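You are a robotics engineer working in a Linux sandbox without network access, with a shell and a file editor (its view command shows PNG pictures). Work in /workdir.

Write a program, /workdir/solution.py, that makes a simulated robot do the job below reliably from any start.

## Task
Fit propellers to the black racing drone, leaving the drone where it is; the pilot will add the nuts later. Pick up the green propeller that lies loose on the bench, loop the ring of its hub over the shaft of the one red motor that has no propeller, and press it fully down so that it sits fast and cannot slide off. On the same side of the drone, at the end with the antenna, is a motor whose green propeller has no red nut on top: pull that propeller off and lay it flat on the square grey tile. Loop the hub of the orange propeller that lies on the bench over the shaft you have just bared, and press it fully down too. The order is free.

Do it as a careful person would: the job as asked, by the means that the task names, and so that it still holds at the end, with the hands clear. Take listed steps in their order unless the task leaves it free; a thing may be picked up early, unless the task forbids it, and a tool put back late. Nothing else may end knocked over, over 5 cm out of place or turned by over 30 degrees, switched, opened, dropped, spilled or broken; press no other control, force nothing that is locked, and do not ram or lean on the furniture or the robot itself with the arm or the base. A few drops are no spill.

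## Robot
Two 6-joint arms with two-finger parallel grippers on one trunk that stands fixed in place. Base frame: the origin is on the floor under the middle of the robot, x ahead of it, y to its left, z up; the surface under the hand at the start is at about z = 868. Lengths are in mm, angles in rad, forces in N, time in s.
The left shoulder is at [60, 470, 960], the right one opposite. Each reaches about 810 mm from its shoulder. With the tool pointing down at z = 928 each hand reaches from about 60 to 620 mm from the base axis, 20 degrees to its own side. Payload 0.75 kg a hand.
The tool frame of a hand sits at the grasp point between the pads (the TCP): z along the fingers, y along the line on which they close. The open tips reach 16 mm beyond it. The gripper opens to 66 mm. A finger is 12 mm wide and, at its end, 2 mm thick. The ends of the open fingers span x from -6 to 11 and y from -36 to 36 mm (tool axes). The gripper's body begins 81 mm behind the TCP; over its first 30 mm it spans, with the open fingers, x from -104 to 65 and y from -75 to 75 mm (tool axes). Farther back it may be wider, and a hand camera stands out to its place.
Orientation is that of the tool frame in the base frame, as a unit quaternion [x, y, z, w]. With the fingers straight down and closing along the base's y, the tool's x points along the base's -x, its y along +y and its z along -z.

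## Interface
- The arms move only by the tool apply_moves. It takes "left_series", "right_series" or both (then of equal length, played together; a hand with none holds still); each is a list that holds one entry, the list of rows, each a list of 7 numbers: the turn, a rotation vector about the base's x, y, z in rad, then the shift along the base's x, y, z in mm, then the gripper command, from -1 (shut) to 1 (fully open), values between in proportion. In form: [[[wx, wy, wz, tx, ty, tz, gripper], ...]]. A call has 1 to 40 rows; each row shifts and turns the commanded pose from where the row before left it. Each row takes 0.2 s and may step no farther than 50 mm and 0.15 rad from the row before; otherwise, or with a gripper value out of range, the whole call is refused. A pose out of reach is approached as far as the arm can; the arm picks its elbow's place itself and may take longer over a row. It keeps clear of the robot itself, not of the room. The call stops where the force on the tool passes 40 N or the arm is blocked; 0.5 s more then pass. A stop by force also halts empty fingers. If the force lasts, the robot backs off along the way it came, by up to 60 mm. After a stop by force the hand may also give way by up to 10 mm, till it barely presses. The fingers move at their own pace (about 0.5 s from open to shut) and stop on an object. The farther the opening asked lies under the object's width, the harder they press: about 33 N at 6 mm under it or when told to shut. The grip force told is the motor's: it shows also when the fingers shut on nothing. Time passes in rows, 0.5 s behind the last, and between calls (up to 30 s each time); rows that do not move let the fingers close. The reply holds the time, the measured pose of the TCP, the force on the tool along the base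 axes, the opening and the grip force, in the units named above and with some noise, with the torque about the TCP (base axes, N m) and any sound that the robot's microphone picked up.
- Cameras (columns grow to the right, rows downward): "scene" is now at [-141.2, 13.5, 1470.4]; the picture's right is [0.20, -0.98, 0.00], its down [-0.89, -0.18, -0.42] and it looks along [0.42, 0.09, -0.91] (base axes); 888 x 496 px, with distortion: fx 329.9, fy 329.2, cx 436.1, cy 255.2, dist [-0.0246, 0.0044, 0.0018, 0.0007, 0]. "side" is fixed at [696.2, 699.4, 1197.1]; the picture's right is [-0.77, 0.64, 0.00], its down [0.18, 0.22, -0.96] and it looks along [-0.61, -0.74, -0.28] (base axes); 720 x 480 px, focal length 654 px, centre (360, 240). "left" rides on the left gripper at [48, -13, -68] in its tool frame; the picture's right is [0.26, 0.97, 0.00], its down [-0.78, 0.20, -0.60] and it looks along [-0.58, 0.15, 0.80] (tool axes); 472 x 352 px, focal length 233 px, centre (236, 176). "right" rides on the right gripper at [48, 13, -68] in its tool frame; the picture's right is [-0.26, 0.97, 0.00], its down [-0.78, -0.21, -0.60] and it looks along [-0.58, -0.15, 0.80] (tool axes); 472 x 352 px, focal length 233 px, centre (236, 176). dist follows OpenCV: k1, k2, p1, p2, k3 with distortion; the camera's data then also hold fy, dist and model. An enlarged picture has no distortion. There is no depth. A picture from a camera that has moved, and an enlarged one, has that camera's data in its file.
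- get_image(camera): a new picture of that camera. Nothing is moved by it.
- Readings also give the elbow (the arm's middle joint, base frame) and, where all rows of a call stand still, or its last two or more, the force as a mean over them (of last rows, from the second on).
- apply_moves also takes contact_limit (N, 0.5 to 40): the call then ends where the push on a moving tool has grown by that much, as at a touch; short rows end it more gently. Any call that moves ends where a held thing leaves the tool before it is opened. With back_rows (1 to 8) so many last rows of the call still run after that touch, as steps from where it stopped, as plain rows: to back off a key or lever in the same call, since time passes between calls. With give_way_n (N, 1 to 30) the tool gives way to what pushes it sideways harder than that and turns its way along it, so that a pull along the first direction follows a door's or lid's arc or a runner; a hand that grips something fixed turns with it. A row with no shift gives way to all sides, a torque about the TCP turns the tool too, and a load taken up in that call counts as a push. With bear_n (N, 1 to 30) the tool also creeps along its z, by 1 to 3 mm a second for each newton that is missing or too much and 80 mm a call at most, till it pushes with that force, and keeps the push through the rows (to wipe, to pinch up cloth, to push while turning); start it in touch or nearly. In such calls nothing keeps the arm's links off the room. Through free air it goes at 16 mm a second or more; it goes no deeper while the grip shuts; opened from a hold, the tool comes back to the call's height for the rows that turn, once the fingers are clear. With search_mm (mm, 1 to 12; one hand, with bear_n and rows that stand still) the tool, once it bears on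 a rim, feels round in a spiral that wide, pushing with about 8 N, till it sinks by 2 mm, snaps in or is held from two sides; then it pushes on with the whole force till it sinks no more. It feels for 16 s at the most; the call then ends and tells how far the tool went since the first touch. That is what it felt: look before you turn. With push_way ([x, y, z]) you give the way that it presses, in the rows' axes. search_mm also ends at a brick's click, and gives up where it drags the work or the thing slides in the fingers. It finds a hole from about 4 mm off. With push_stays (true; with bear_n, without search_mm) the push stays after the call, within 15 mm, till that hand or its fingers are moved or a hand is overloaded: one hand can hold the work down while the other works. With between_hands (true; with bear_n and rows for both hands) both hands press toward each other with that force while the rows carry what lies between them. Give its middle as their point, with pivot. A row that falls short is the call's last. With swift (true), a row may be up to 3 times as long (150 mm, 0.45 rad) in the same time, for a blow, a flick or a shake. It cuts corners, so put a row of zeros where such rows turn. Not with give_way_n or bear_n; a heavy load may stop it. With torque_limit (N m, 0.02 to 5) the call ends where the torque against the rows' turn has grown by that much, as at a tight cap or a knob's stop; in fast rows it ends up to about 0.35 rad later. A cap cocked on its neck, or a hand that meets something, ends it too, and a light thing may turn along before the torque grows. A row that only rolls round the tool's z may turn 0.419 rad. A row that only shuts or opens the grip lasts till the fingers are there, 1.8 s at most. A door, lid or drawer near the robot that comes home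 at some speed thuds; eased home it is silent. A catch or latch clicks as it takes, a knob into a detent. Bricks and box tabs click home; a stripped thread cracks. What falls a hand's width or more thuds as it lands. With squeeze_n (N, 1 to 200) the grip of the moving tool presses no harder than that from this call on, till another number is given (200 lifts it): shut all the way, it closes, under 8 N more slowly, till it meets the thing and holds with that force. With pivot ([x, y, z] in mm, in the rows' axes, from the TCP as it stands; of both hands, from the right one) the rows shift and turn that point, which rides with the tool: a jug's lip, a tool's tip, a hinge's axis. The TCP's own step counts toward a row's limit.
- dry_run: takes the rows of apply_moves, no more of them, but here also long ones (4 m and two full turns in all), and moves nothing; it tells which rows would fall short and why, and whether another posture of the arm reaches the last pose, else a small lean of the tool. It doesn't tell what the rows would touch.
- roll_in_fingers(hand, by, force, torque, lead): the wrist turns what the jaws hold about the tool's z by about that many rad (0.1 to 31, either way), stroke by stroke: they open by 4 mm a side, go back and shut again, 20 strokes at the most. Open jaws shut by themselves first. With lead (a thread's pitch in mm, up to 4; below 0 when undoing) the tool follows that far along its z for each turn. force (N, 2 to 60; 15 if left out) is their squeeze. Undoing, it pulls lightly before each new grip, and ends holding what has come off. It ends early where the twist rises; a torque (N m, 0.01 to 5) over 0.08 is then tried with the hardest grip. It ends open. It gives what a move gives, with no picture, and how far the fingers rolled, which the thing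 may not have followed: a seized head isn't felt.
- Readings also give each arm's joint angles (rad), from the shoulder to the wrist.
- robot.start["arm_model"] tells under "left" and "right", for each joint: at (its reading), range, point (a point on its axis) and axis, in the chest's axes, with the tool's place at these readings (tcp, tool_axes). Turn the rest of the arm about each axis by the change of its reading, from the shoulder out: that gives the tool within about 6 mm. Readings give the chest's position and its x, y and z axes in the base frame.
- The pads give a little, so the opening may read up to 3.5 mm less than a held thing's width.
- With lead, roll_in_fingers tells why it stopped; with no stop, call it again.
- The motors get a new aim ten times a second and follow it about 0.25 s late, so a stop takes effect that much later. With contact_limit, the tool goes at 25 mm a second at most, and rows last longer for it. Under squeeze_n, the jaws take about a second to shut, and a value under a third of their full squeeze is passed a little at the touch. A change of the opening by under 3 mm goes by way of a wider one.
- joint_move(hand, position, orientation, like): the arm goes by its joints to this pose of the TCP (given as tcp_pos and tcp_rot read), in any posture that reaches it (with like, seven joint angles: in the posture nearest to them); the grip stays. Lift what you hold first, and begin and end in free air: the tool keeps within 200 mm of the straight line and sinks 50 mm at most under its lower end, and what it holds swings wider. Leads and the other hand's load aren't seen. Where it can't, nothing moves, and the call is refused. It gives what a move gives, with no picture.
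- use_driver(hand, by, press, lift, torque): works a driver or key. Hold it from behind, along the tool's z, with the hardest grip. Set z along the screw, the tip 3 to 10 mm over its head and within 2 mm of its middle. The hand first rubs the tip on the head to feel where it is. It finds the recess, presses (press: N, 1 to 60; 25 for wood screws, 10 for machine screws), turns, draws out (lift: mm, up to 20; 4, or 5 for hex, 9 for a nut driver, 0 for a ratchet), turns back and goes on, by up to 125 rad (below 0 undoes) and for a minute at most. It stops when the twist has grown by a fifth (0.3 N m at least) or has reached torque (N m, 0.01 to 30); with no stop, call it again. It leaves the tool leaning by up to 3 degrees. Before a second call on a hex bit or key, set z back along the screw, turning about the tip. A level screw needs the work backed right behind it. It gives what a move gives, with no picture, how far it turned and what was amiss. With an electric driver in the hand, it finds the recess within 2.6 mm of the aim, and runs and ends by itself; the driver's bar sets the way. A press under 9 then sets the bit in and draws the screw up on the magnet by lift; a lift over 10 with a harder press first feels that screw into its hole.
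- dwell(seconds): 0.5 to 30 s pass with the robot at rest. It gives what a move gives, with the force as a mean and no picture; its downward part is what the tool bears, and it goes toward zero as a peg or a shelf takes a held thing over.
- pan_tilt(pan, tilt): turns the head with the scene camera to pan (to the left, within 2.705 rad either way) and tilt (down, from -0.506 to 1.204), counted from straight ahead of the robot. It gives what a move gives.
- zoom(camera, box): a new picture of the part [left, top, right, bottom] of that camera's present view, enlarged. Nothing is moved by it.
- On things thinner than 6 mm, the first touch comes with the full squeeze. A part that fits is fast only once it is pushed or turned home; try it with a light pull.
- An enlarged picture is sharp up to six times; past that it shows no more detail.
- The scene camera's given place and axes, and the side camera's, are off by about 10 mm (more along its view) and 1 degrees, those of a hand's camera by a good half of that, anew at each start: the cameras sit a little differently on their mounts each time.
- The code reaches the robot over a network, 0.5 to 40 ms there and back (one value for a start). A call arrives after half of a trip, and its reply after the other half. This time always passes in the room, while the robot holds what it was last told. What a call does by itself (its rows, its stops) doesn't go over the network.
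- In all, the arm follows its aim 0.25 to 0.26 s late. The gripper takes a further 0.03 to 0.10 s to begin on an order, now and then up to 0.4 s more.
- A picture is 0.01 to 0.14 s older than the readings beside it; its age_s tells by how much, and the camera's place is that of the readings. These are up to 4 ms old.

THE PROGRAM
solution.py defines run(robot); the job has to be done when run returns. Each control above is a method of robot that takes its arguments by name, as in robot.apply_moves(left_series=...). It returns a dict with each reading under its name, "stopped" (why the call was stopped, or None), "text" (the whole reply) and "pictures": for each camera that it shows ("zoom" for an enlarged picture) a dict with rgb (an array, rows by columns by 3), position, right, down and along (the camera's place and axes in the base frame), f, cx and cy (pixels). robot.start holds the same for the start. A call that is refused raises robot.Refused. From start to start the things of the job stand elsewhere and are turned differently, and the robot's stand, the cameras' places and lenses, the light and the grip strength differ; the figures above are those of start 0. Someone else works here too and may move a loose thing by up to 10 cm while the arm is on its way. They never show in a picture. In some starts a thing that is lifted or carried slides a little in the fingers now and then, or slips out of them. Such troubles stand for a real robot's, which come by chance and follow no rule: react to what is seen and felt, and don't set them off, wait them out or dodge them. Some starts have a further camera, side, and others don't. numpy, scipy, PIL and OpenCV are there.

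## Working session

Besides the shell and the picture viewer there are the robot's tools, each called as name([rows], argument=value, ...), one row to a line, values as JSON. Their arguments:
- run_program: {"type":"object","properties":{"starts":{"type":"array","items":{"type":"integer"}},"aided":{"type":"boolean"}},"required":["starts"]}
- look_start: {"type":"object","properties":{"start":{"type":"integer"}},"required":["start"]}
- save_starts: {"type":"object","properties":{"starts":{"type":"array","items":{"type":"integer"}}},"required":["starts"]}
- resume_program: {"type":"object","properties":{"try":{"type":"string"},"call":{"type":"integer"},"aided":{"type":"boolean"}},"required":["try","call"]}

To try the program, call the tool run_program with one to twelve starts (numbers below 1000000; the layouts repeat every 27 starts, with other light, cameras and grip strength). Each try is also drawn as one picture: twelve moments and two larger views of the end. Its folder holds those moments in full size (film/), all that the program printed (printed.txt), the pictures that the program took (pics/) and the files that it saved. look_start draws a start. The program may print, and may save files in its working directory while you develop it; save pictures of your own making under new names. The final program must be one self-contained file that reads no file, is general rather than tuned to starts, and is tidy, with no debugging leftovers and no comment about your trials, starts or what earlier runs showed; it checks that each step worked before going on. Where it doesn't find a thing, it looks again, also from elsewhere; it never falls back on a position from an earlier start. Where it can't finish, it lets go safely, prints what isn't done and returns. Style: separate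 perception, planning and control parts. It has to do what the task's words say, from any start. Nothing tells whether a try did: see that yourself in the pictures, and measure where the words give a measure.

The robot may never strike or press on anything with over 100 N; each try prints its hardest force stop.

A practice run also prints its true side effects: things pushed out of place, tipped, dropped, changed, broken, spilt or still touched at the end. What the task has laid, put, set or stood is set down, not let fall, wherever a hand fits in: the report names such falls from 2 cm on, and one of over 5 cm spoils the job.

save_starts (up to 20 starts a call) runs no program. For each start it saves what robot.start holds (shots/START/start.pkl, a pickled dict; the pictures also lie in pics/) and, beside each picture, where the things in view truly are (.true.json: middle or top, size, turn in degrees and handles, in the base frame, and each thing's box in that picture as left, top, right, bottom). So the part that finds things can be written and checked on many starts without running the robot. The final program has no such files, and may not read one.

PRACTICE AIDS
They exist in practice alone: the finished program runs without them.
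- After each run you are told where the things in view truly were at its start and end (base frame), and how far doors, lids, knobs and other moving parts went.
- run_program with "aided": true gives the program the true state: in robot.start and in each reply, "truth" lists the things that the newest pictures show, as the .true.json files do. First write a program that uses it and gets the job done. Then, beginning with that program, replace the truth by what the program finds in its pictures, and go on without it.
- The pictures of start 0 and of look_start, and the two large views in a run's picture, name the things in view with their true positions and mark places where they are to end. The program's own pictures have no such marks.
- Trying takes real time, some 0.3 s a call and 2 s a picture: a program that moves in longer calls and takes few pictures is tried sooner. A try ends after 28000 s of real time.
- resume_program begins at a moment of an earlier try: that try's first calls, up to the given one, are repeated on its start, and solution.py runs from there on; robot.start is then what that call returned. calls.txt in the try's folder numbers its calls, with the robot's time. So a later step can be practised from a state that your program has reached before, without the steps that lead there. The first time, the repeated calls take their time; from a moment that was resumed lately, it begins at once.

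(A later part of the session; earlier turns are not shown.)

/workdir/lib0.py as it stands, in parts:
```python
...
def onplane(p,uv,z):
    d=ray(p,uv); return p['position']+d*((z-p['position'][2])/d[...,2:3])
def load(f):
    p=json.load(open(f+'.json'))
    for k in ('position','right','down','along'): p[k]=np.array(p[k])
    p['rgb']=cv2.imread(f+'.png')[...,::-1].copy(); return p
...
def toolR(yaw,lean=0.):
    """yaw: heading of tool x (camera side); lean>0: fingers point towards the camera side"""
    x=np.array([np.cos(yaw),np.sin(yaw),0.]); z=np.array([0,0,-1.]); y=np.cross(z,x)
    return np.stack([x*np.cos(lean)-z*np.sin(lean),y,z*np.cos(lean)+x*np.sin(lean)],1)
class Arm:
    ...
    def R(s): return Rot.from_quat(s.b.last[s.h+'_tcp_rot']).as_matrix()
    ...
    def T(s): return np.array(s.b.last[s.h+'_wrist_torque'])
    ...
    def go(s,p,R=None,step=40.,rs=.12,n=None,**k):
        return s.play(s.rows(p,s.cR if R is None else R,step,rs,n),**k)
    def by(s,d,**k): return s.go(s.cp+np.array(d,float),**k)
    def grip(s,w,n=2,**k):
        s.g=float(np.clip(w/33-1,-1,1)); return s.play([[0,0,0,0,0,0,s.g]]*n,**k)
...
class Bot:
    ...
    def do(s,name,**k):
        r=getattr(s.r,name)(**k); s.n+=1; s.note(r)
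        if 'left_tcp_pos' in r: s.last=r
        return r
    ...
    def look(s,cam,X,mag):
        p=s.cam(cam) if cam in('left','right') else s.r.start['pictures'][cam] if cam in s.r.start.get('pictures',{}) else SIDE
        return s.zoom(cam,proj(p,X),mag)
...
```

View /workdir/v/a.png

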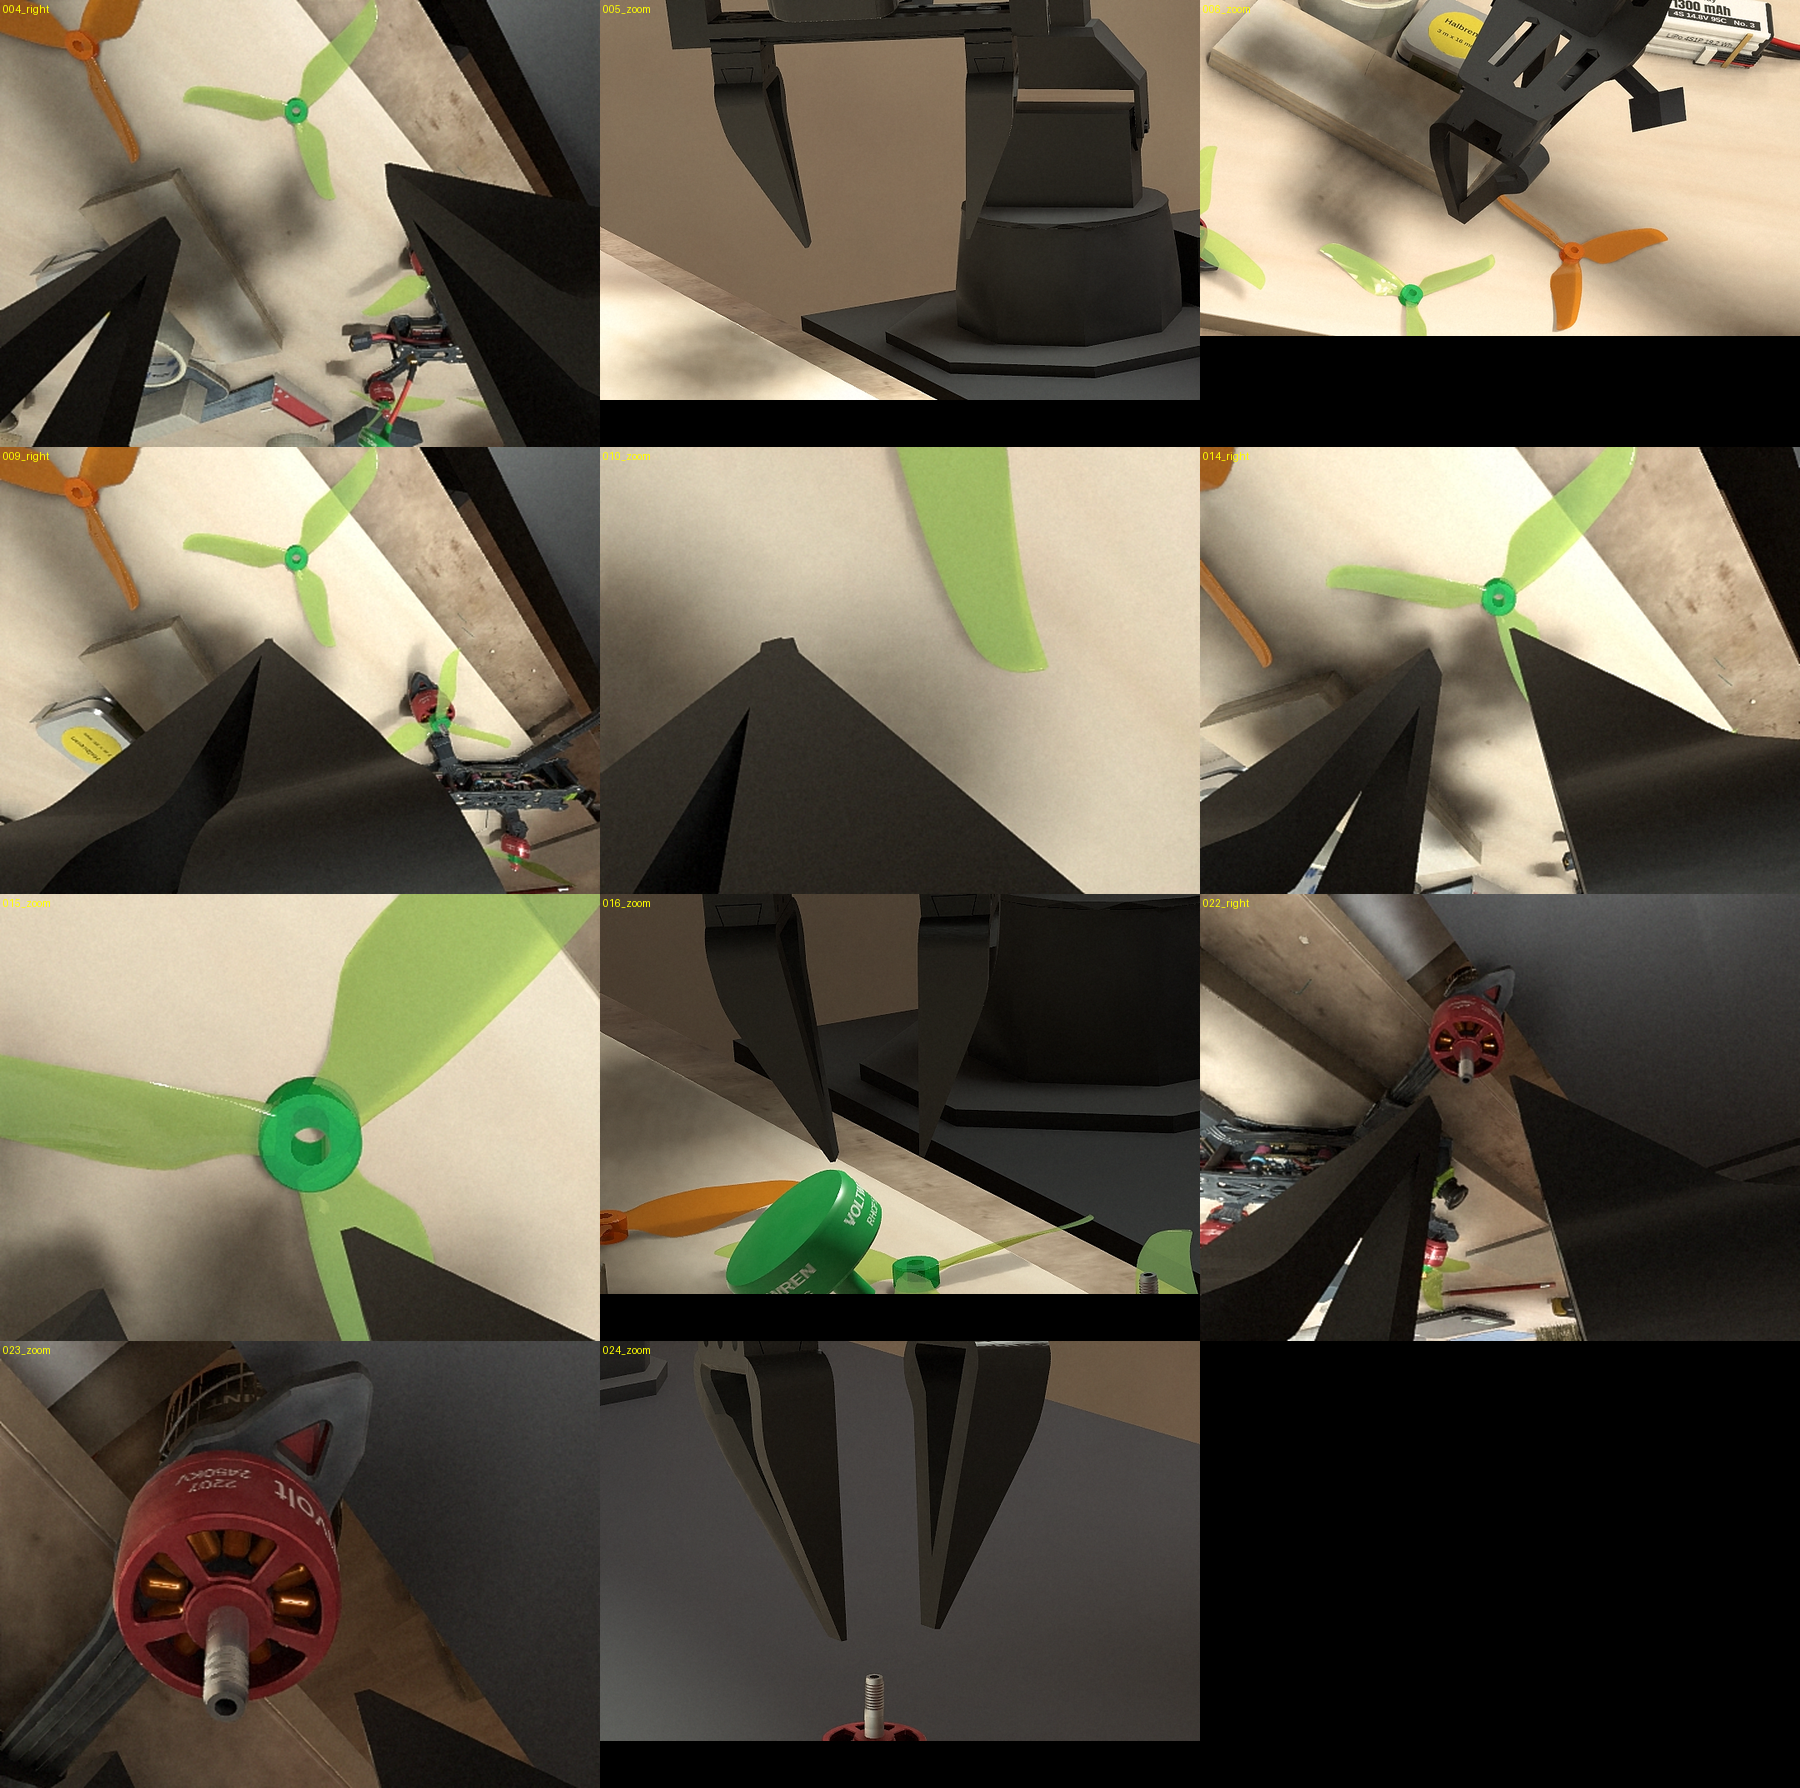

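```bash
cd /workdir; cat > solution.py <<'E'
import sys; sys.path.insert(0,'/workdir')
from lib0 import *
import pickle
def run(robot):
    b=Bot(robot); R=b.Rt; L=b.L; log=[]
    def rec(t,pic=False):
        p=b.look('right',[305,-182,872],2) if pic else None
        log.append(dict(t=t,time=b.last['time_s'],cp=R.cp.copy(),cR=R.cR.copy(),pos=R.pos,quat=b.last['right_tcp_rot'],q=R.q,F=R.F,T=R.T,pic=p))
    rec('start')
    L.by([0,150,30]); rec('L')
    R.g=24/33-1
    R.go([305,-182,930],toolR(np.radians(240))); rec('go')
    for i in range(3): b.do('dwell',seconds=2); rec('dwell')
    R.grip(24); rec('still')
    R.grip(30); rec('grip')
    R.grip(24); rec('grip',True)
    for ax,n in ((0,8),(1,8),(2,10)):
        for sg,m in ((1,n),(-1,2*n),(1,n)):
            for i in range(m):
                d=np.zeros(3); d[ax]=sg*1.5
                R.by(d); rec(f'{ax}{sg}',True)
    pickle.dump((robot.start['arm_model'],log),open('log.pkl','wb'))
E
```

```text
(no output)
```

run_program(starts=[0])

```text
start 0: the program ran to its end; ended at 97 s after 217 calls; force stops 0; side effects: none; picture: runs/005_start0/film.png
truly, at the start (base frame, mm): front left motor middle [183.0, 89.0, 889.0], turned to -0.0 degrees (shut 0.0, open 360.0); rear left propeller middle [310.0, -25.0, 901.0], turned -90.0 degrees; fireproof tile middle [299.0, 375.0, 871.0], turned -90.0 degrees; rear left motor middle [298.0, -30.0, 889.0], turned to -0.0 degrees (shut 0.0, open 360.0); drone antenna middle [404.0, 41.0, 940.0], turned -135.0 degrees; racing drone middle [321.0, 99.0, 887.0], turned -135.0 degrees; drone battery socket middle [396.0, 11.0, 889.0], turned to -0.0 degrees (shut 0.0, open 25.0); front right propeller nut middle [357.0, 244.0, 905.0],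 turned -85.0 degrees; front right propeller middle [350.0, 255.0, 899.0], turned -85.0 degrees; rear right propeller nut middle [448.0, 112.0, 908.0], turned -90.0 degrees; front right motor middle [345.0, 239.0, 890.0], turned to -0.0 degrees (shut 0.0, open 360.0); rear right propeller middle [447.0, 98.0, 901.0], turned -90.0 degrees; front left propeller middle [305.0, -172.0, 873.0], turned -30.0 degrees; rear right motor middle [448.0, 112.0, 889.0], turned to -0.0 degrees (shut 0.0, open 360.0); anticlockwise spare propeller middle [339.0, -285.0, 873.0], turned -90.0 degrees; plywood strip middle [452.0, -133.0, 877.0], turned -117.0 degrees
truly, at the end (base frame, mm): front left motor middle [183.0, 89.0, 889.0], turned to -0.0 degrees (shut 0.0, open 360.0); rear left propeller middle [310.0, -25.0, 901.0], turned -90.0 degrees; fireproof tile middle [299.0, 375.0, 871.0], turned -90.0 degrees; rear left motor middle [298.0, -30.0, 889.0], turned to -0.0 degrees (shut 0.0, open 360.0); front left propeller middle [305.0, -172.0, 873.0], turned -30.0 degrees; anticlockwise spare propeller middle [339.0, -285.0, 873.0], turned -90.0 degrees; plywood strip middle [452.0, -133.0, 877.0], turned -117.0 degrees; front right propeller nut middle [357.0, 244.0, 905.0], turned -85.0 degrees; front right propeller middle [350.0, 255.0, 899.0], turned -85.0 degrees; tape measure middle [504.0, -196.0, 881.0], turned -114.0 degrees; front right motor middle [345.0, 239.0, 890.0], turned to -0.0 degrees (shut 0.0, open 360.0); drone battery socket middle [396.0, 11.0, 889.0], turned to -0.0 degrees (shut 0.0, open 25.0); drone antenna middle [404.0, 41.0, 940.0], turned -135.0 degrees; racing drone middle [321.0, 99.0, 887.0], turned -135.0 degrees; masking tape roll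 middle [555.0, -128.0, 884.0], turned -90.0 degrees; rear right propeller nut middle [448.0, 112.0, 908.0], turned -90.0 degrees
truly, parts that move: front left motor turns from 0 (shut) to 360 (open) degrees: -0 at the start, -0 to -0 on the way, -0 at the end; rear left motor turns from 0 (shut) to 360 (open) degrees: -0 at the start, -0 to -0 on the way, -0 at the end; drone battery socket turns from 0 (shut) to 25 (open) degrees: -0 at the start, -0 to -0 on the way, -0 at the end; front right motor turns from 0 (shut) to 360 (open) degrees: -0 at the start, -0 to -0 on the way, -0 at the end; rear right motor turns from 0 (shut) to 360 (open) degrees: -0 at the start, -0 to -0 on the way, -0 at the end
```

```bash
cd /workdir; cat > kin.py <<'E'
import numpy as np
from scipy.spatial.transform import Rotation as Rot
class Kin:
    def __init__(s,m,chest=(0,0,960)):
        k=[0,1,3,4,5,6]; s.k=k
        s.at=np.array(m['at'])[k]; s.pt=np.array(m['point'])[k]+chest; s.ax=np.array(m['axis'])[k]
        s.ax/=np.linalg.norm(s.ax,axis=1)[:,None]
        s.rng=np.array(m['range'])[k]
        s.tcp=np.array(m['tcp'])+chest; s.R0=Rot.from_matrix(np.array(m['tool_axes']).T).as_matrix()
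    def fk(s,q):
        R=np.eye(3); t=np.zeros(3); A=[];P=[]
        for i in range(6):
            A.append(R@s.ax[i]); P.append(R@s.pt[i]+t)
            Ri=Rot.from_rotvec(s.ax[i]*(q[i]-s.at[i])).as_matrix()
            t=R@(s.pt[i]-Ri@s.pt[i])+t; R=R@Ri
        p=R@s.tcp+t; A=np.array(A);P=np.array(P)
        return p,R@s.R0,np.vstack([np.cross(A,p-P).T,A.T])
    def ik(s,p,R,q):
        q=np.array(q,float)
        for i in range(50):
            a,b,J=s.fk(q); e=np.r_[p-a,Rot.from_matrix(R@b.T).as_rotvec()]
            d=np.linalg.solve(J,e); q+=d*min(1,.3/np.abs(d).max())
            if np.abs(d).max()<1e-7: break
        return q
E
cat > an1.py <<'E'
from lib0 import *
from kin import *
import pickle
m,log=pickle.load(open('runs/005_start0/log.pkl','rb')); K=Kin(m['right'])
def hub(p):
    a=p['rgb'].astype(float); g=(a[...,1]-a[...,0])/(a[...,1]+20)
    M=(g>.4).astype(np.uint8); n,l,st,c=cv2.connectedComponentsWithStats(M); k=1+np.argmax(st[1:,4])
    cs,_=cv2.findContours((l==k).astype(np.uint8),cv2.RETR_EXTERNAL,cv2.CHAIN_APPROX_NONE); mm=cv2.moments(cv2.convexHull(cs[0]))
    return np.array([mm['m10'],mm['m01']])/mm['m00']+.5, np.sqrt(mm['m00']/np.pi)
for e in log:
    q=e['q'][K.k]; p,R,J=K.fk(q); qc=K.ik(e['cp'],e['cR'],q)
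    tau=J.T@np.r_[e['F']/1000,e['T']]
    h=''
    if e['pic'] is not None:
        uv,r=hub(e['pic']); h=onplane(e['pic'],uv,872)[:2]
    print(f"{e['t']:5}",e['cp'],e['pos'],'dq',np.round((qc-q)*1000).astype(int),'tau',tau,h)
E
python3 an1.py | cut -c1-170
```

```text
start [ 315.3 -161.1 1109.4] [ 315.3 -161.1 1109.4] dq [-1 -1  0  1  1 -1] tau [-0.19  0.06  0.08 -0.07  0.06 -0.  ] 
L     [ 315.3 -161.1 1109.4] [ 315.6 -161.4 1109.4] dq [-1 -1  0  3  1 -1] tau [ 0.05 -0.43 -0.9   0.11 -0.42 -0.  ] 
go    [ 305. -182.  930.] [ 303.5 -182.6  937.8] dq [  7  15   7 -17 -21   8] tau [ 0.3  -1.83 -2.32  0.24 -0.39  0.04] 
dwell [ 305. -182.  930.] [ 303.3 -183.2  936.5] dq [  7  15   4 -17 -17  10] tau [-0.31 -1.96 -2.17 -0.05 -0.26  0.04] 
dwell [ 305. -182.  930.] [ 303.2 -183.4  936. ] dq [  7  15   2 -17 -17  10] tau [ 0.16 -1.03 -1.1   0.15 -0.03  0.04] 
dwell [ 305. -182.  930.] [ 303.  -183.5  935.8] dq [  7  15   2 -17 -16  10] tau [ 0.3  -0.73 -0.62  0.19  0.13  0.  ] 
still [ 305. -182.  930.] [ 302.9 -183.6  935.7] dq [  7  15   2 -17 -16  10] tau [ 0.21 -1.   -0.87  0.13  0.12  0.01] 
grip  [ 305. -182.  930.] [ 303.  -183.6  935.6] dq [  7  15   2 -17 -16  10] tau [-0.19 -0.46  0.46 -0.14  0.54  0.01] 
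grip  [ 305. -182.  930.] [ 303.  -183.6  935.5] dq [  7  13   2 -17 -16  10] tau [ 0.21 -0.26  0.84  0.02  0.66 -0.  ] [ 305.65 -178.53]
01    [ 306.5 -182.   930. ] [ 303.1 -183.7  935.5] dq [  4  16  -2 -17 -15   9] tau [ 0.39  0.34  2.66  0.11  1.56 -0.  ] [ 305.6  -178.53]
01    [ 308. -182.  930.] [ 304.4 -184.4  934.7] dq [  5  16  -7 -17 -14   9] tau [0.62 0.96 4.62 0.21 2.66 0.03] [ 305.62 -178.45]
01    [ 309.5 -182.   930. ] [ 305.5 -185.   934.6] dq [  5  19  -9 -17 -13  10] tau [0.25 0.7  4.27 0.01 2.54 0.  ] [ 305.38 -178.28]
01    [ 311. -182.  930.] [ 306.5 -184.1  934.7] dq [  4  17 -10 -17 -12   8] tau [ 0.57  0.95  4.5   0.2   2.48 -0.  ] [ 305.13 -178.51]
01    [ 312.5 -182.   930. ] [ 308.1 -184.5  935. ] dq [  5  19 -10 -17 -10   7] tau [0.36 0.73 4.63 0.11 2.55 0.06] [ 304.98 -178.38]
01    [ 314. -182.  930.] [ 310.8 -184.4  934.1] dq [  7  16  -7 -17  -9   9] tau [ 0.81  0.74  4.75  0.28  2.72 -0.  ] [ 304.69 -178.55]
01    [ 315.5 -182.   930. ] [ 312.3 -184.4  934.2] dq [  7  16  -8 -17  -9  10] tau [0.7  1.03 4.59 0.27 2.32 0.04] [ 304.38 -178.45]
01    [ 317. -182.  930.] [ 313.2 -184.7  934.3] dq [  7  17 -10 -17  -8  10] tau [ 0.27  0.66  4.33 -0.01  2.3  -0.03] [ 304.03 -178.37]
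0-1   [ 315.5 -182.   930. ] [ 313.3 -184.6  934.4] dq [  9  14  -6 -17  -9  12] tau [ 0.02  0.48  2.77 -0.09  1.42  0.01] [ 304.04 -178.35]
0-1   [ 314. -182.  930.] [ 313.4 -184.6  934.5] dq [ 12  11  -2 -17 -10  15] tau [-0.37 -0.24  1.32 -0.26  0.83 -0.  ] [ 304.14 -178.45]
0-1   [ 312.5 -182.   930. ] [ 312.9 -184.3  934.4] dq [ 13   8   2 -17 -11  16] tau [-0.22 -1.11 -1.75 -0.26 -0.67 -0.1 ] [ 304.24 -178.35]
0-1   [ 311. -182.  930.] [ 311.6 -184.1  933.5] dq [ 14   5   4 -17 -13  17] tau [-0.13 -1.17 -2.48 -0.14 -1.   -0.06] [ 304.66 -178.43]
0-1   [ 309.5 -182.   930. ] [ 309.9 -184.   932.5] dq [ 14   3   5 -17 -14  17] tau [-0.28 -0.6  -2.26 -0.15 -1.11 -0.04] [ 304.7  -178.32]
0-1   [ 308. -182.  930.] [ 307.4 -184.4  930.7] dq [ 12   0   2 -17 -14  16] tau [-0.12 -1.01 -3.05 -0.11 -1.27 -0.04] [ 304.9  -178.38]
0-1   [ 306.5 -182.   930. ] [ 306.2 -184.5  929.8] dq [ 13  -3   3 -17 -13  17] tau [-0.72 -0.6  -3.4  -0.4  -1.71 -0.04] [ 305.4  -178.38]
0-1   [ 305. -182.  930.] [ 304.9 -184.9  928.7] dq [ 14  -6   2 -17 -14  19] tau [-0.44 -0.86 -3.87 -0.28 -1.92 -0.08] [ 305.57 -178.05]
0-1   [ 303.5 -182.   930. ] [ 303.3 -185.4  927. ] dq [ 14  -7   1 -17 -11  18] tau [-0.28 -0.25 -3.56 -0.18 -1.95 -0.08] [ 305.78 -177.92]
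0-1   [ 302. -182.  930.] [ 301.6 -184.8  926.7] dq [ 13 -10   3 -19 -12  18] tau [-0.36 -0.05 -4.1  -0.24 -2.49 -0.06] [ 305.85 -178.2 ]
0-1   [ 300.5 -182.   930. ] [ 299.9 -184.8  925.2] dq [ 13 -13  -1 -19 -12  15] tau [ 0.22 -0.13 -4.42  0.1  -2.62 -0.03] [ 306.37 -178.12]
0-1   [ 299. -182.  930.] [ 299.4 -185.3  924.9] dq [ 16 -16   1 -19 -11  18] tau [-0.47 -0.25 -4.78 -0.25 -2.8  -0.02] [ 306.36 -178.07]
0-1   [ 297.5 -182.   930. ] [ 297.2 -184.8  924.5] dq [ 15 -17   2 -19 -12  17] tau [-0.39  0.09 -4.6  -0.21 -2.87 -0.03] [ 306.73 -177.93]
0-1   [ 296. -182.  930.] [ 294.9 -184.9  924.2] dq [ 14 -15  -1 -19 -11  17] tau [-0.07  0.53 -4.13 -0.09 -2.75 -0.04] [ 306.95 -177.8 ]
0-1   [ 294.5 -182.   930. ] [ 293.9 -184.4  924.1] dq [ 14 -18   3 -19 -12  16] tau [-0.46  0.3  -4.9  -0.19 -3.14 -0.01] [ 307.05 -178.09]
0-1   [ 293. -182.  930.] [ 292.4 -184.6  924.5] dq [ 13 -17   1 -19 -11  18] tau [-0.36  0.07 -4.52 -0.18 -2.85 -0.02] [ 307.23 -178.11]
01    [ 294.5 -182.   930. ] [ 292.  -185.   924.3] dq [ 10 -13  -4 -19 -10  15] tau [-0.04  1.26 -2.16 -0.01 -2.07 -0.01] [ 307.44 -177.89]
01    [ 296. -182.  930.] [ 292.  -184.9  924.4] dq [  7 -10  -8 -19  -9  12] tau [ 0.29  1.69  0.24  0.11 -0.52  0.  ] [ 307.4  -177.86]
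01    [ 297.5 -182.   930. ] [ 292.4 -185.1  924.6] dq [  6  -7 -12 -19  -8   9] tau [0.39 2.07 1.86 0.16 0.22 0.02] [ 307.34 -177.89]
01    [ 299. -182.  930.] [ 294.2 -185.   925.7] dq [  5  -4 -13 -19  -7   8] tau [0.5  2.08 2.27 0.24 0.32 0.02] [ 307.08 -177.85]
01    [ 300.5 -182.   930. ] [ 296.7 -184.8  927.5] dq [  6  -1 -10 -19  -6   9] tau [0.44 2.02 3.16 0.19 0.81 0.02] [ 306.66 -177.88]
01    [ 302. -182.  930.] [ 298.3 -185.3  927.9] dq [  6   2 -11 -19  -5   9] tau [0.56 1.87 3.26 0.23 1.03 0.06] [ 306.38 -178.01]
01    [ 303.5 -182.   930. ] [ 299.5 -184.3  929.3] dq [  5   5 -10 -19  -6   8] tau [ 0.38  1.43  3.41  0.12  1.29 -0.01] [ 306.23 -178.2 ]
01    [ 305. -182.  930.] [ 301.2 -185.   929.7] dq [  7   8 -12 -19  -5  10] tau [0.25 1.24 3.48 0.12 1.48 0.05] [ 306.01 -178.1 ]
11    [ 305.  -180.5  930. ] [ 302.2 -184.   931.5] dq [ 10  11 -12 -19  -6  13] tau [0.16 1.61 4.32 0.04 1.82 0.01] [ 305.72 -178.5 ]
11    [ 305. -179.  930.] [ 303.3 -183.   932.5] dq [ 12  15 -12 -19  -5  15] tau [0.12 0.72 4.21 0.03 2.2  0.  ] [ 305.71 -178.5 ]
11    [ 305.  -177.5  930. ] [ 304.4 -181.9  933.9] dq [ 15  16 -10 -19  -6  18] tau [-0.61  0.85  4.57 -0.36  2.38 -0.02] [ 305.56 -178.63]
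11    [ 305. -176.  930.] [ 304.  -180.   934.3] dq [ 14  17  -9 -19  -7  16] tau [-0.39  0.73  4.22 -0.29  2.19 -0.04] [ 305.46 -178.91]
11    [ 305.  -174.5  930. ] [ 304.1 -179.8  934.4] dq [ 17  20 -12 -19  -6  19] tau [-0.26  0.42  4.04 -0.21  2.22 -0.03] [ 305.4  -178.91]
11    [ 305. -173.  930.] [ 303.3 -178.   934.3] dq [ 14  21 -13 -19  -6  16] tau [ 0.12  0.96  4.41 -0.05  2.22 -0.06] [ 305.67 -178.98]
11    [ 305.  -171.5  930. ] [ 303.1 -176.1  934.7] dq [ 13  20 -13 -19  -8  16] tau [-0.76  0.87  4.37 -0.47  2.22 -0.05] [ 305.78 -179.14]
11    [ 305. -170.  930.] [ 302.9 -174.2  934.4] dq [ 12  19 -11 -19  -8  14] tau [-0.08  0.91  4.45 -0.11  2.26 -0.03] [ 305.57 -179.54]
1-1   [ 305.  -171.5  930. ] [ 302.9 -174.   934.4] dq [ 10  16  -6 -19 -10  12] tau [-0.13  0.46  2.95 -0.1   1.59 -0.02] [ 305.68 -179.56]
1-1   [ 305. -173.  930.] [ 302.9 -174.   934.4] dq [  7  12  -1 -19 -11   9] tau [ 0.51 -0.91 -0.48  0.29  0.28  0.05] [ 305.58 -179.52]
1-1   [ 305.  -174.5  930. ] [ 302.9 -175.2  933.5] dq [  6   8   1 -19 -13   9] tau [ 0.44 -1.36 -2.08  0.26 -0.55  0.01] [ 305.8  -179.25]
1-1   [ 305. -176.  930.] [ 304.1 -177.1  933.1] dq [  9   5   3 -19 -14  11] tau [ 0.35 -1.13 -2.48  0.22 -0.98  0.02] [ 305.59 -179.22]
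1-1   [ 305.  -177.5  930. ] [ 303.6 -178.6  931.7] dq [  8   1   3 -19 -15  11] tau [ 0.04 -1.22 -3.41  0.04 -1.44  0.02] [ 305.58 -179.11]
1-1   [ 305. -179.  930.] [ 304.  -179.5  931.3] dq [  7  -2   6 -19 -17  10] tau [ 0.28 -0.83 -3.21  0.18 -1.51  0.01] [ 305.73 -178.85]
1-1   [ 305.  -180.5  930. ] [ 303.6 -181.8  929.2] dq [  9  -6   4 -19 -15  11] tau [ 0.36 -1.04 -3.9   0.19 -1.82 -0.  ] [ 305.85 -178.17]
1-1   [ 305. -182.  930.] [ 302.5 -183.4  927.3] dq [  7  -8   2 -19 -14  10] tau [ 0.4  -0.37 -3.89  0.26 -2.13  0.07] [ 305.81 -178.07]
1-1   [ 305.  -183.5  930. ] [ 302.8 -184.6  926.2] dq [  7 -12   1 -19 -11  11] tau [ 0.71 -0.32 -4.22  0.43 -2.41  0.04] [ 305.85 -178.11]
1-1   [ 305. -185.  930.] [ 302.6 -186.   925.3] dq [  6 -15   2 -19 -12  10] tau [ 0.23 -0.03 -4.21  0.16 -2.52  0.02] [ 305.97 -177.88]
1-1   [ 305.  -186.5  930. ] [ 302.6 -187.2  924.1] dq [  6 -19   4 -19 -13   9] tau [ 0.27  0.23 -4.33  0.21 -2.69  0.04] [ 306.03 -177.63]
1-1   [ 305. -188.  930.] [ 302.9 -189.4  923.9] dq [  8 -18   1 -19 -12  12] tau [ 0.38  0.03 -4.68  0.22 -2.84  0.01] [ 305.77 -177.6 ]
1-1   [ 305.  -189.5  930. ] [ 302.8 -190.9  924. ] dq [  8 -18   2 -19 -11  11] tau [ 0.22  0.12 -4.63  0.11 -2.89  0.03] [ 305.87 -177.65]
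1-1   [ 305. -191.  930.] [ 302.8 -192.3  923.8] dq [  8 -18   1 -19 -11  12] tau [ 0.33  0.06 -4.46  0.18 -2.72 -0.  ] [ 305.7  -177.53]
1-1   [ 305.  -192.5  930. ] [ 303.  -193.6  924.7] dq [  8 -16   2 -19 -12  11] tau [ 0.52  0.09 -4.55  0.29 -2.96  0.03] [ 305.38 -177.76]
1-1   [ 305. -194.  930.] [ 302.9 -195.3  924.4] dq [  7 -18   4 -19 -13  12] tau [ 0.27  0.13 -4.72  0.15 -2.97  0.02] [ 305.27 -177.63]
11    [ 305.  -192.5  930. ] [ 302.8 -195.5  924.3] dq [ 12 -14  -3 -19 -12  15] tau [-0.06  0.91 -2.58 -0.09 -2.14 -0.02] [ 305.26 -177.72]
11    [ 305. -191.  930.] [ 302.4 -195.2  924.5] dq [ 13 -11  -8 -19 -11  16] tau [-0.53  1.7  -0.18 -0.39 -1.04 -0.07] [ 305.41 -177.61]
11    [ 305.  -189.5  930. ] [ 302.2 -194.5  924.6] dq [ 12  -5 -12 -19  -9  16] tau [-0.08  2.24  2.16 -0.15  0.3  -0.06] [ 305.78 -177.55]
11    [ 305. -188.  930.] [ 301.6 -193.2  925.2] dq [ 11  -2 -15 -19  -8  16] tau [-0.45  2.29  2.59 -0.33  0.47 -0.04] [ 305.83 -177.67]
11    [ 305.  -186.5  930. ] [ 302.1 -190.9  927.1] dq [ 12   1 -12 -19  -7  14] tau [-0.25  1.87  3.01 -0.22  0.95 -0.05] [ 305.67 -177.43]
11    [ 305. -185.  930.] [ 302.  -189.1  928.1] dq [ 11   5 -14 -19  -6  15] tau [-0.39  1.82  3.53 -0.31  1.33 -0.06] [ 305.76 -177.71]
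11    [ 305.  -183.5  930. ] [ 302.4 -187.5  929.6] dq [ 12   8 -13 -19  -4  17] tau [-0.27  1.62  3.69 -0.21  1.44 -0.04] [ 305.83 -177.99]
11    [ 305. -182.  930.] [ 303.1 -186.2  931.1] dq [ 13  12 -10 -19  -7  17] tau [-0.41  1.25  3.96 -0.3   1.75 -0.04] [ 305.74 -178.34]
21    [ 305.  -182.   931.5] [ 302.9 -186.3  932. ] dq [ 13  10 -12 -19  -5  17] tau [-0.12  1.18  3.55 -0.16  1.48 -0.04] [ 305.56 -178.08]
21    [ 305. -182.  933.] [ 302.5 -186.4  932.3] dq [ 13   8 -13 -19  -7  17] tau [-0.31  1.63  3.54 -0.26  1.28 -0.07] [ 305.63 -178.14]
21    [ 305.  -182.   934.5] [ 302.8 -186.5  933.6] dq [ 13   6 -11 -19  -9  17] tau [ 0.07  1.8   3.42 -0.03  1.1  -0.05] [ 305.52 -178.29]
21    [ 305. -182.  936.] [ 303.1 -186.2  934.6] dq [ 13   4 -10 -19  -7  17] tau [-0.35  2.3   3.77 -0.2   1.06  0.  ] [ 305.64 -178.54]
21    [ 305.  -182.   937.5] [ 303.  -186.   935.3] dq [ 13   2 -11 -19  -6  17] tau [ 0.17  1.6   3.25  0.02  1.08 -0.02] [ 305.52 -178.33]
21    [ 305. -182.  939.] [ 302.6 -186.5  935.5] dq [ 13   0 -13 -19  -5  17] tau [-0.28  1.74  2.53 -0.25  0.54 -0.05] [ 305.89 -178.31]
21    [ 305.  -182.   940.5] [ 303.1 -186.1  936.7] dq [ 13  -1 -11 -19  -4  17] tau [-0.27  1.92  3.01 -0.18  0.78  0.  ] [ 305.51 -178.47]
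21    [ 305. -182.  942.] [ 302.9 -186.4  937. ] dq [ 13  -3 -12 -19  -2  17] tau [-0.45  2.05  2.49 -0.3   0.36 -0.04] [ 305.52 -178.43]
21    [ 305.  -182.   943.5] [ 302.9 -186.1  938.5] dq [ 13  -5 -10 -19  -5  17] tau [ 0.01  2.06  2.63 -0.03  0.45 -0.01] [ 305.59 -178.53]
21    [ 305. -182.  945.] [ 303.4 -185.8  940.4] dq [ 13  -7  -8 -19  -7  17] tau [-0.19  1.9   2.34 -0.15  0.34 -0.01] [ 305.57 -178.83]
2-1   [ 305.  -182.   943.5] [ 303.5 -185.7  940.6] dq [ 13  -5  -3 -19 -14  17] tau [ 0.02  0.99  0.17 -0.01 -0.09  0.01] [ 305.51 -178.83]
2-1   [ 305. -182.  942.] [ 303.6 -185.2  940.7] dq [ 13  -3   0 -19 -12  17] tau [-0.16 -0.42 -2.54 -0.11 -1.2  -0.01] [ 305.57 -178.72]
2-1   [ 305.  -182.   940.5] [ 304.5 -184.2  940.7] dq [ 13  -1   1 -19 -12  17] tau [-0.03 -0.9  -2.54  0.01 -1.    0.01] [ 305.31 -178.72]
2-1   [ 305. -182.  939.] [ 304.7 -183.9  940.3] dq [ 13   0   1 -19 -14  17] tau [ 0.12 -1.31 -3.36  0.05 -1.31 -0.01] [ 305.31 -178.74]
2-1   [ 305.  -182.   937.5] [ 304.3 -184.1  939. ] dq [ 13   3   1 -19 -13  17] tau [ 0.09 -1.   -3.16  0.04 -1.35 -0.06] [ 305.52 -178.62]
2-1   [ 305. -182.  936.] [ 304.5 -183.8  938.6] dq [ 13   5   2 -19 -14  17] tau [ 0.12 -1.02 -2.84  0.09 -1.1  -0.  ] [ 305.46 -178.61]
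2-1   [ 305.  -182.   934.5] [ 304.  -184.5  937.5] dq [ 13   7   2 -19 -14  17] tau [-0.09 -0.93 -2.7  -0.06 -1.06 -0.03] [ 305.39 -178.79]
2-1   [ 305. -182.  933.] [ 304.4 -184.   936.6] dq [ 13   9   1 -19 -14  17] tau [ 0.14 -1.33 -2.19  0.07 -0.52  0.01] [ 305.37 -178.5 ]
2-1   [ 305.  -182.   931.5] [ 303.7 -184.4  935.5] dq [ 11  11   1 -19 -14  15] tau [-0.34 -1.49 -2.35 -0.14 -0.55 -0.02] [ 305.46 -178.54]
2-1   [ 305. -182.  930.] [ 304.2 -183.7  934.9] dq [ 11  12   2 -19 -12  15] tau [ 0.04 -2.08 -2.55 -0.01 -0.37 -0.01] [ 305.44 -178.45]
2-1   [ 305.  -182.   928.5] [ 304.2 -183.7  933.8] dq [ 11  14  -1 -19 -12  15] tau [-0.51 -2.17 -2.34 -0.27 -0.21 -0.02] [ 305.57 -178.49]
2-1   [ 305. -182.  927.] [ 304.5 -183.3  933.6] dq [ 11  16   2 -19 -13  15] tau [-0.18 -2.1  -1.97 -0.08  0.   -0.  ] [ 305.52 -178.5 ]
2-1   [ 305.  -182.   925.5] [ 304.1 -183.4  932.8] dq [ 11  18   1 -19 -14  15] tau [-0.34 -1.9  -1.97 -0.17 -0.08 -0.01] [ 305.48 -178.44]
2-1   [ 305. -182.  924.] [ 304.1 -183.7  932. ] dq [ 11  20   1 -19 -15  15] tau [ 0.04 -2.24 -2.08  0.07  0.   -0.  ] [ 305.67 -178.3 ]
2-1   [ 305.  -182.   922.5] [ 304.3 -183.4  930.4] dq [ 11  18   4 -19 -17  15] tau [-0.3  -1.99 -1.18 -0.13  0.48  0.01] [ 305.54 -178.3 ]
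2-1   [ 305. -182.  921.] [ 304.4 -183.   928.3] dq [ 11  17   2 -19 -12  15] tau [ 0.41 -2.21 -2.16  0.18 -0.09 -0.01] [ 305.57 -178.23]
2-1   [ 305.  -182.   919.5] [ 304.  -183.5  927.1] dq [ 11  19   2 -19 -15  15] tau [-0.16 -1.65 -0.91 -0.11  0.49 -0.  ] [ 305.73 -178.21]
2-1   [ 305. -182.  918.] [ 304.8 -182.6  925.9] dq [ 11  17   5 -19 -15  15] tau [ 0.11 -2.15 -1.63  0.05  0.24  0.02] [ 305.72 -178.19]
2-1   [ 305.  -182.   916.5] [ 304.4 -183.   924.9] dq [ 11  19   5 -19 -16  15] tau [ 0.38 -2.4  -2.2   0.18 -0.03 -0.02] [ 305.51 -177.94]
2-1   [ 305. -182.  915.] [ 304.2 -183.3  922.9] dq [ 11  19   2 -19 -14  15] tau [ 0.27 -1.89 -1.55  0.15  0.18  0.03] [ 305.72 -177.66]
21    [ 305.  -182.   916.5] [ 303.9 -183.6  922.5] dq [ 11  17  -2 -19  -9  15] tau [ 0.01 -1.32 -1.6   0.03 -0.49  0.01] [ 305.75 -177.69]
21    [ 305. -182.  918.] [ 303.8 -184.   922.2] dq [ 11  15  -5 -19  -5  15] tau [ 0.3  -0.89  0.08  0.11  0.2  -0.01] [ 305.7 -177.6]
21    [ 305.  -182.   919.5] [ 303.  -184.6  922.4] dq [ 11  13  -8 -19  -7  15] tau [-0.2   0.67  2.76 -0.13  1.21  0.  ] [ 305.99 -177.67]
21    [ 305. -182.  921.] [ 302.7 -185.   922.5] dq [ 11  11 -10 -19  -3  15] tau [0.28 0.91 2.55 0.15 0.94 0.04] [ 305.99 -177.67]
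21    [ 305.  -182.   922.5] [ 302.1 -185.8  922.8] dq [ 11   9 -11 -19  -6  15] tau [-0.03  1.59  3.64 -0.07  1.38  0.01] [ 306.19 -177.76]
21    [ 305. -182.  924.] [ 302.1 -185.8  923. ] dq [ 11   7 -13 -19  -3  15] tau [ 0.27  1.52  3.3   0.08  1.2  -0.03] [ 306.18 -177.75]
21    [ 305.  -182.   925.5] [ 302.  -186.   923.7] dq [ 11   5 -13 -19  -5  15] tau [ 0.21  1.72  3.39  0.02  1.11 -0.02] [ 306.09 -177.68]
21    [ 305. -182.  927.] [ 302.2 -185.8  925.1] dq [ 11   3 -12 -19  -6  15] tau [-0.25  1.88  3.05 -0.15  0.83 -0.01] [ 306.1  -177.79]
21    [ 305.  -182.   928.5] [ 302.3 -185.8  925.6] dq [ 11   1 -12 -19  -5  15] tau [ 0.    1.64  2.97 -0.04  0.88 -0.01] [ 305.82 -177.78]
21    [ 305. -182.  930.] [ 302.3 -185.6  926.9] dq [ 11  -1 -10 -19  -7  15] tau [-0.35  2.1   2.85 -0.21  0.56 -0.02] [ 305.67 -177.82]
```

```bash
cd /workdir; cat > solution.py <<'E'
import sys; sys.path.insert(0,'/workdir')
from lib0 import *
from kin import *
import pickle
def run(robot):
    b=Bot(robot); R=b.Rt; L=b.L; log=[]; K=Kin(robot.start['arm_model']['right'])
    hub=np.array(b.truth['front left propeller']['centre'])-[1.7,12.9,0]
    mot=np.array(b.truth['front left motor']['centre'])
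    def rec(t,pic=False):
        p=b.look('right',hub,1.5) if pic else None
        log.append(dict(t=t,time=b.last['time_s'],cp=R.cp.copy(),cR=R.cR.copy(),pos=R.pos,quat=b.last['right_tcp_rot'],q=R.q,F=R.F,T=R.T,pic=p,elbow=b.last['right_elbow']))
    L.go([300,350,1100])
    for name,p,Rr in (('a',hub+[0,0,90],toolR(np.radians(240))),('b',mot+[0,0,80],toolR(np.radians(250),-.4))):
        R.go([p[0],p[1],1050],Rr); R.go(p,Rr)
        c0=K.ik(R.cp,R.cR,R.q[K.k])
        for j,(st,n) in enumerate(((.002,8),(.005,8),(.004,7),(.008,7),(.004,7),(.004,7))):
            c=c0.copy()
            for sg,m in ((1,n),(-1,2*n),(1,n)):
                for i in range(m):
                    c[j]+=sg*st; pp,RR,_=K.fk(c); R.go(pp,RR); rec(f'{name}{j}',name=='a' and j in(0,3,5))
    pickle.dump((robot.start['arm_model'],log),open('log.pkl','wb'))
E
cat > plot.py <<'E'
import numpy as np, cv2
def plot(series,W=300,H=260,title=''):
    im=np.full((H,W,3),255,np.uint8); al=np.vstack([np.array(s,float) for s in series]); lo=al.min(0); hi=al.max(0)+1e-9
    cols=[(200,0,0),(0,140,0),(0,0,220),(200,0,200),(0,160,160),(0,0,0)]
    for s,c in zip(series,cols*9):
        P=((np.array(s,float)-lo)/(hi-lo)*[W-30,-(H-45)]+[20,H-20]).astype(np.int32)
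        cv2.polylines(im,[P],False,c,1,cv2.LINE_AA)
        for p in P: cv2.circle(im,tuple(map(int,p)),2,c,-1)
    cv2.putText(im,f'{title} y {lo[1]:.1f}..{hi[1]:.1f}',(3,13),0,.42,(0,0,0)); cv2.putText(im,f'x {lo[0]:.1f}..{hi[0]:.1f}',(3,H-4),0,.42,(0,0,0))
    cv2.rectangle(im,(0,0),(W-1,H-1),(128,128,128)); return im
E
```

```text
(no output)
```

run_program(starts=[1], aided=true)

```text
start 1: the program ran to its end; ended at 265 s after 445 calls; force stops 0; side effects: none; picture: runs/006_start1/film.png
truly, at the start (base frame, mm): front left motor middle [233.0, 139.0, 889.0], turned to -0.0 degrees (shut 0.0, open 360.0); rear left propeller middle [360.0, 25.0, 901.0], turned -90.0 degrees; fireproof tile middle [349.0, 425.0, 871.0], turned -90.0 degrees; rear left motor middle [348.0, 20.0, 889.0], turned to -0.0 degrees (shut 0.0, open 360.0); racing drone middle [371.0, 149.0, 887.0], turned -135.0 degrees; drone antenna middle [454.0, 91.0, 940.0], turned -135.0 degrees; front right propeller nut middle [407.0, 294.0, 905.0], turned -85.0 degrees; front left propeller middle [355.0, -122.0, 873.0], turned -30.0 degrees; front right propeller middle [400.0, 305.0, 899.0], turned -85.0 degrees; front right motor middle [395.0, 289.0, 890.0], turned to -0.0 degrees (shut 0.0, open 360.0); rear right propeller nut middle [498.0, 162.0, 908.0], turned -90.0 degrees; rear right propeller middle [497.0, 148.0, 901.0], turned -90.0 degrees; drone battery socket middle [446.0, 61.0, 889.0], turned to -0.0 degrees (shut 0.0, open 25.0); rear right motor middle [498.0, 162.0, 889.0], turned to -0.0 degrees (shut 0.0, open 360.0); anticlockwise spare propeller middle [389.0, -235.0, 873.0], turned -90.0 degrees; plywood strip middle [502.0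, -83.0, 877.0], turned -117.0 degrees
truly, at the end (base frame, mm): front left motor middle [233.0, 139.0, 889.0], turned to -0.0 degrees (shut 0.0, open 360.0); rear left propeller middle [360.0, 25.0, 901.0], turned -90.0 degrees; fireproof tile middle [349.0, 425.0, 871.0], turned -90.0 degrees; rear left motor middle [348.0, 20.0, 889.0], turned to -0.0 degrees (shut 0.0, open 360.0); racing drone middle [371.0, 149.0, 887.0], turned -135.0 degrees; drone battery socket middle [446.0, 61.0, 889.0], turned to -0.0 degrees (shut 0.0, open 25.0); drone antenna middle [454.0, 91.0, 940.0], turned -135.0 degrees; front right propeller nut middle [407.0, 294.0, 905.0], turned -85.0 degrees; front right propeller middle [400.0, 305.0, 899.0], turned -85.0 degrees; front right motor middle [395.0, 289.0, 890.0], turned to -0.0 degrees (shut 0.0, open 360.0); rear right propeller nut middle [498.0, 162.0, 908.0], turned -90.0 degrees; rear right propeller middle [497.0, 148.0, 901.0], turned -90.0 degrees; rear right motor middle [498.0, 162.0, 889.0], turned to -0.0 degrees (shut 0.0, open 360.0); front left propeller middle [355.0, -122.0, 873.0], turned -30.0 degrees; tape wad middle [535.0, 202.0, 871.0], turned -90.0 degrees; pencil middle [470.0, 510.0, 872.0], turned -30.0 degrees
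truly, parts that move: front left motor turns from 0 (shut) to 360 (open) degrees: -0 at the start, -0 to -0 on the way, -0 at the end; rear left motor turns from 0 (shut) to 360 (open) degrees: -0 at the start, -0 to -0 on the way, -0 at the end; front right motor turns from 0 (shut) to 360 (open) degrees: -0 at the start, -0 to -0 on the way, -0 at the end; drone battery socket turns from 0 (shut) to 25 (open) degrees: -0 at the start, -0 to -0 on the way, -0 at the end; rear right motor turns from 0 (shut) to 360 (open) degrees: -0 at the start, -0 to -0 on the way, -0 at the end
```

```bash
cd /workdir; cat > an2.py <<'E'
from lib0 import *
from kin import *
from plot import plot
import pickle
m,log=pickle.load(open('runs/006_start1/log.pkl','rb')); K=Kin(m['right'])
def hub(p):
    a=p['rgb'].astype(float); g=(a[...,1]-a[...,0])/(a[...,1]+20)
    M=(g>.4).astype(np.uint8); n,l,st,c=cv2.connectedComponentsWithStats(M); k=1+np.argmax(st[1:,4])
    cs,_=cv2.findContours((l==k).astype(np.uint8),cv2.RETR_EXTERNAL,cv2.CHAIN_APPROX_NONE); mm=cv2.moments(cv2.convexHull(cs[0]))
    return np.array([mm['m10'],mm['m01']])/mm['m00']+.5, np.sqrt(mm['m00']/np.pi)
res=[]
for e in log:
    q=e['q'][K.k]; p,R,J=K.fk(q); e['c']=K.ik(e['cp'],e['cR'],q); e['tau']=J.T@np.r_[e['F']/1000,e['T']]
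    res.append(np.r_[p-e['pos'],1000*Rot.from_matrix(R@Rot.from_quat(e['quat']).as_matrix().T).as_rotvec()])
print(np.mean(res,0),np.std(res,0))
rows=[]
for n in 'ab':
    r1=[];r2=[]
    for j in range(6):
        E=[e for e in log if e['t']==f'{n}{j}']; c0=E[-1]['c']
        r1.append(plot([[((e['c'][j]-c0[j])*1e3,(e['q'][K.k][k]-c0[k])*1e3) for e in E] for k in range(6)],title=f'{n}{j}'))
        r2.append(plot([[((e['c'][j]-c0[j])*1e3,e['tau'][k]) for e in E] for k in range(6)],title='tau'))
    rows+=[np.hstack(r1),np.hstack(r2)]
r=[]
for j in (0,3,5):
    E=[e for e in log if e['t']==f'a{j}']; P=np.array([onplane(e['pic'],hub(e['pic'])[0],872)[:2] for e in E])
    for k in (0,1): r.append(plot([[(e['q'][K.k][j]*1e3,p[k]) for e,p in zip(E,P)]],title=f'seen{k} j{j}'))
rows.append(np.hstack(r))
cv2.imwrite('v/a.png',np.vstack(rows))
E
python3 an2.py
```

```text
[-0.11 -0.02  0.01 -0.07  0.04 -0.04] [0.32 0.23 0.34 1.15 1.04 1.05]
```

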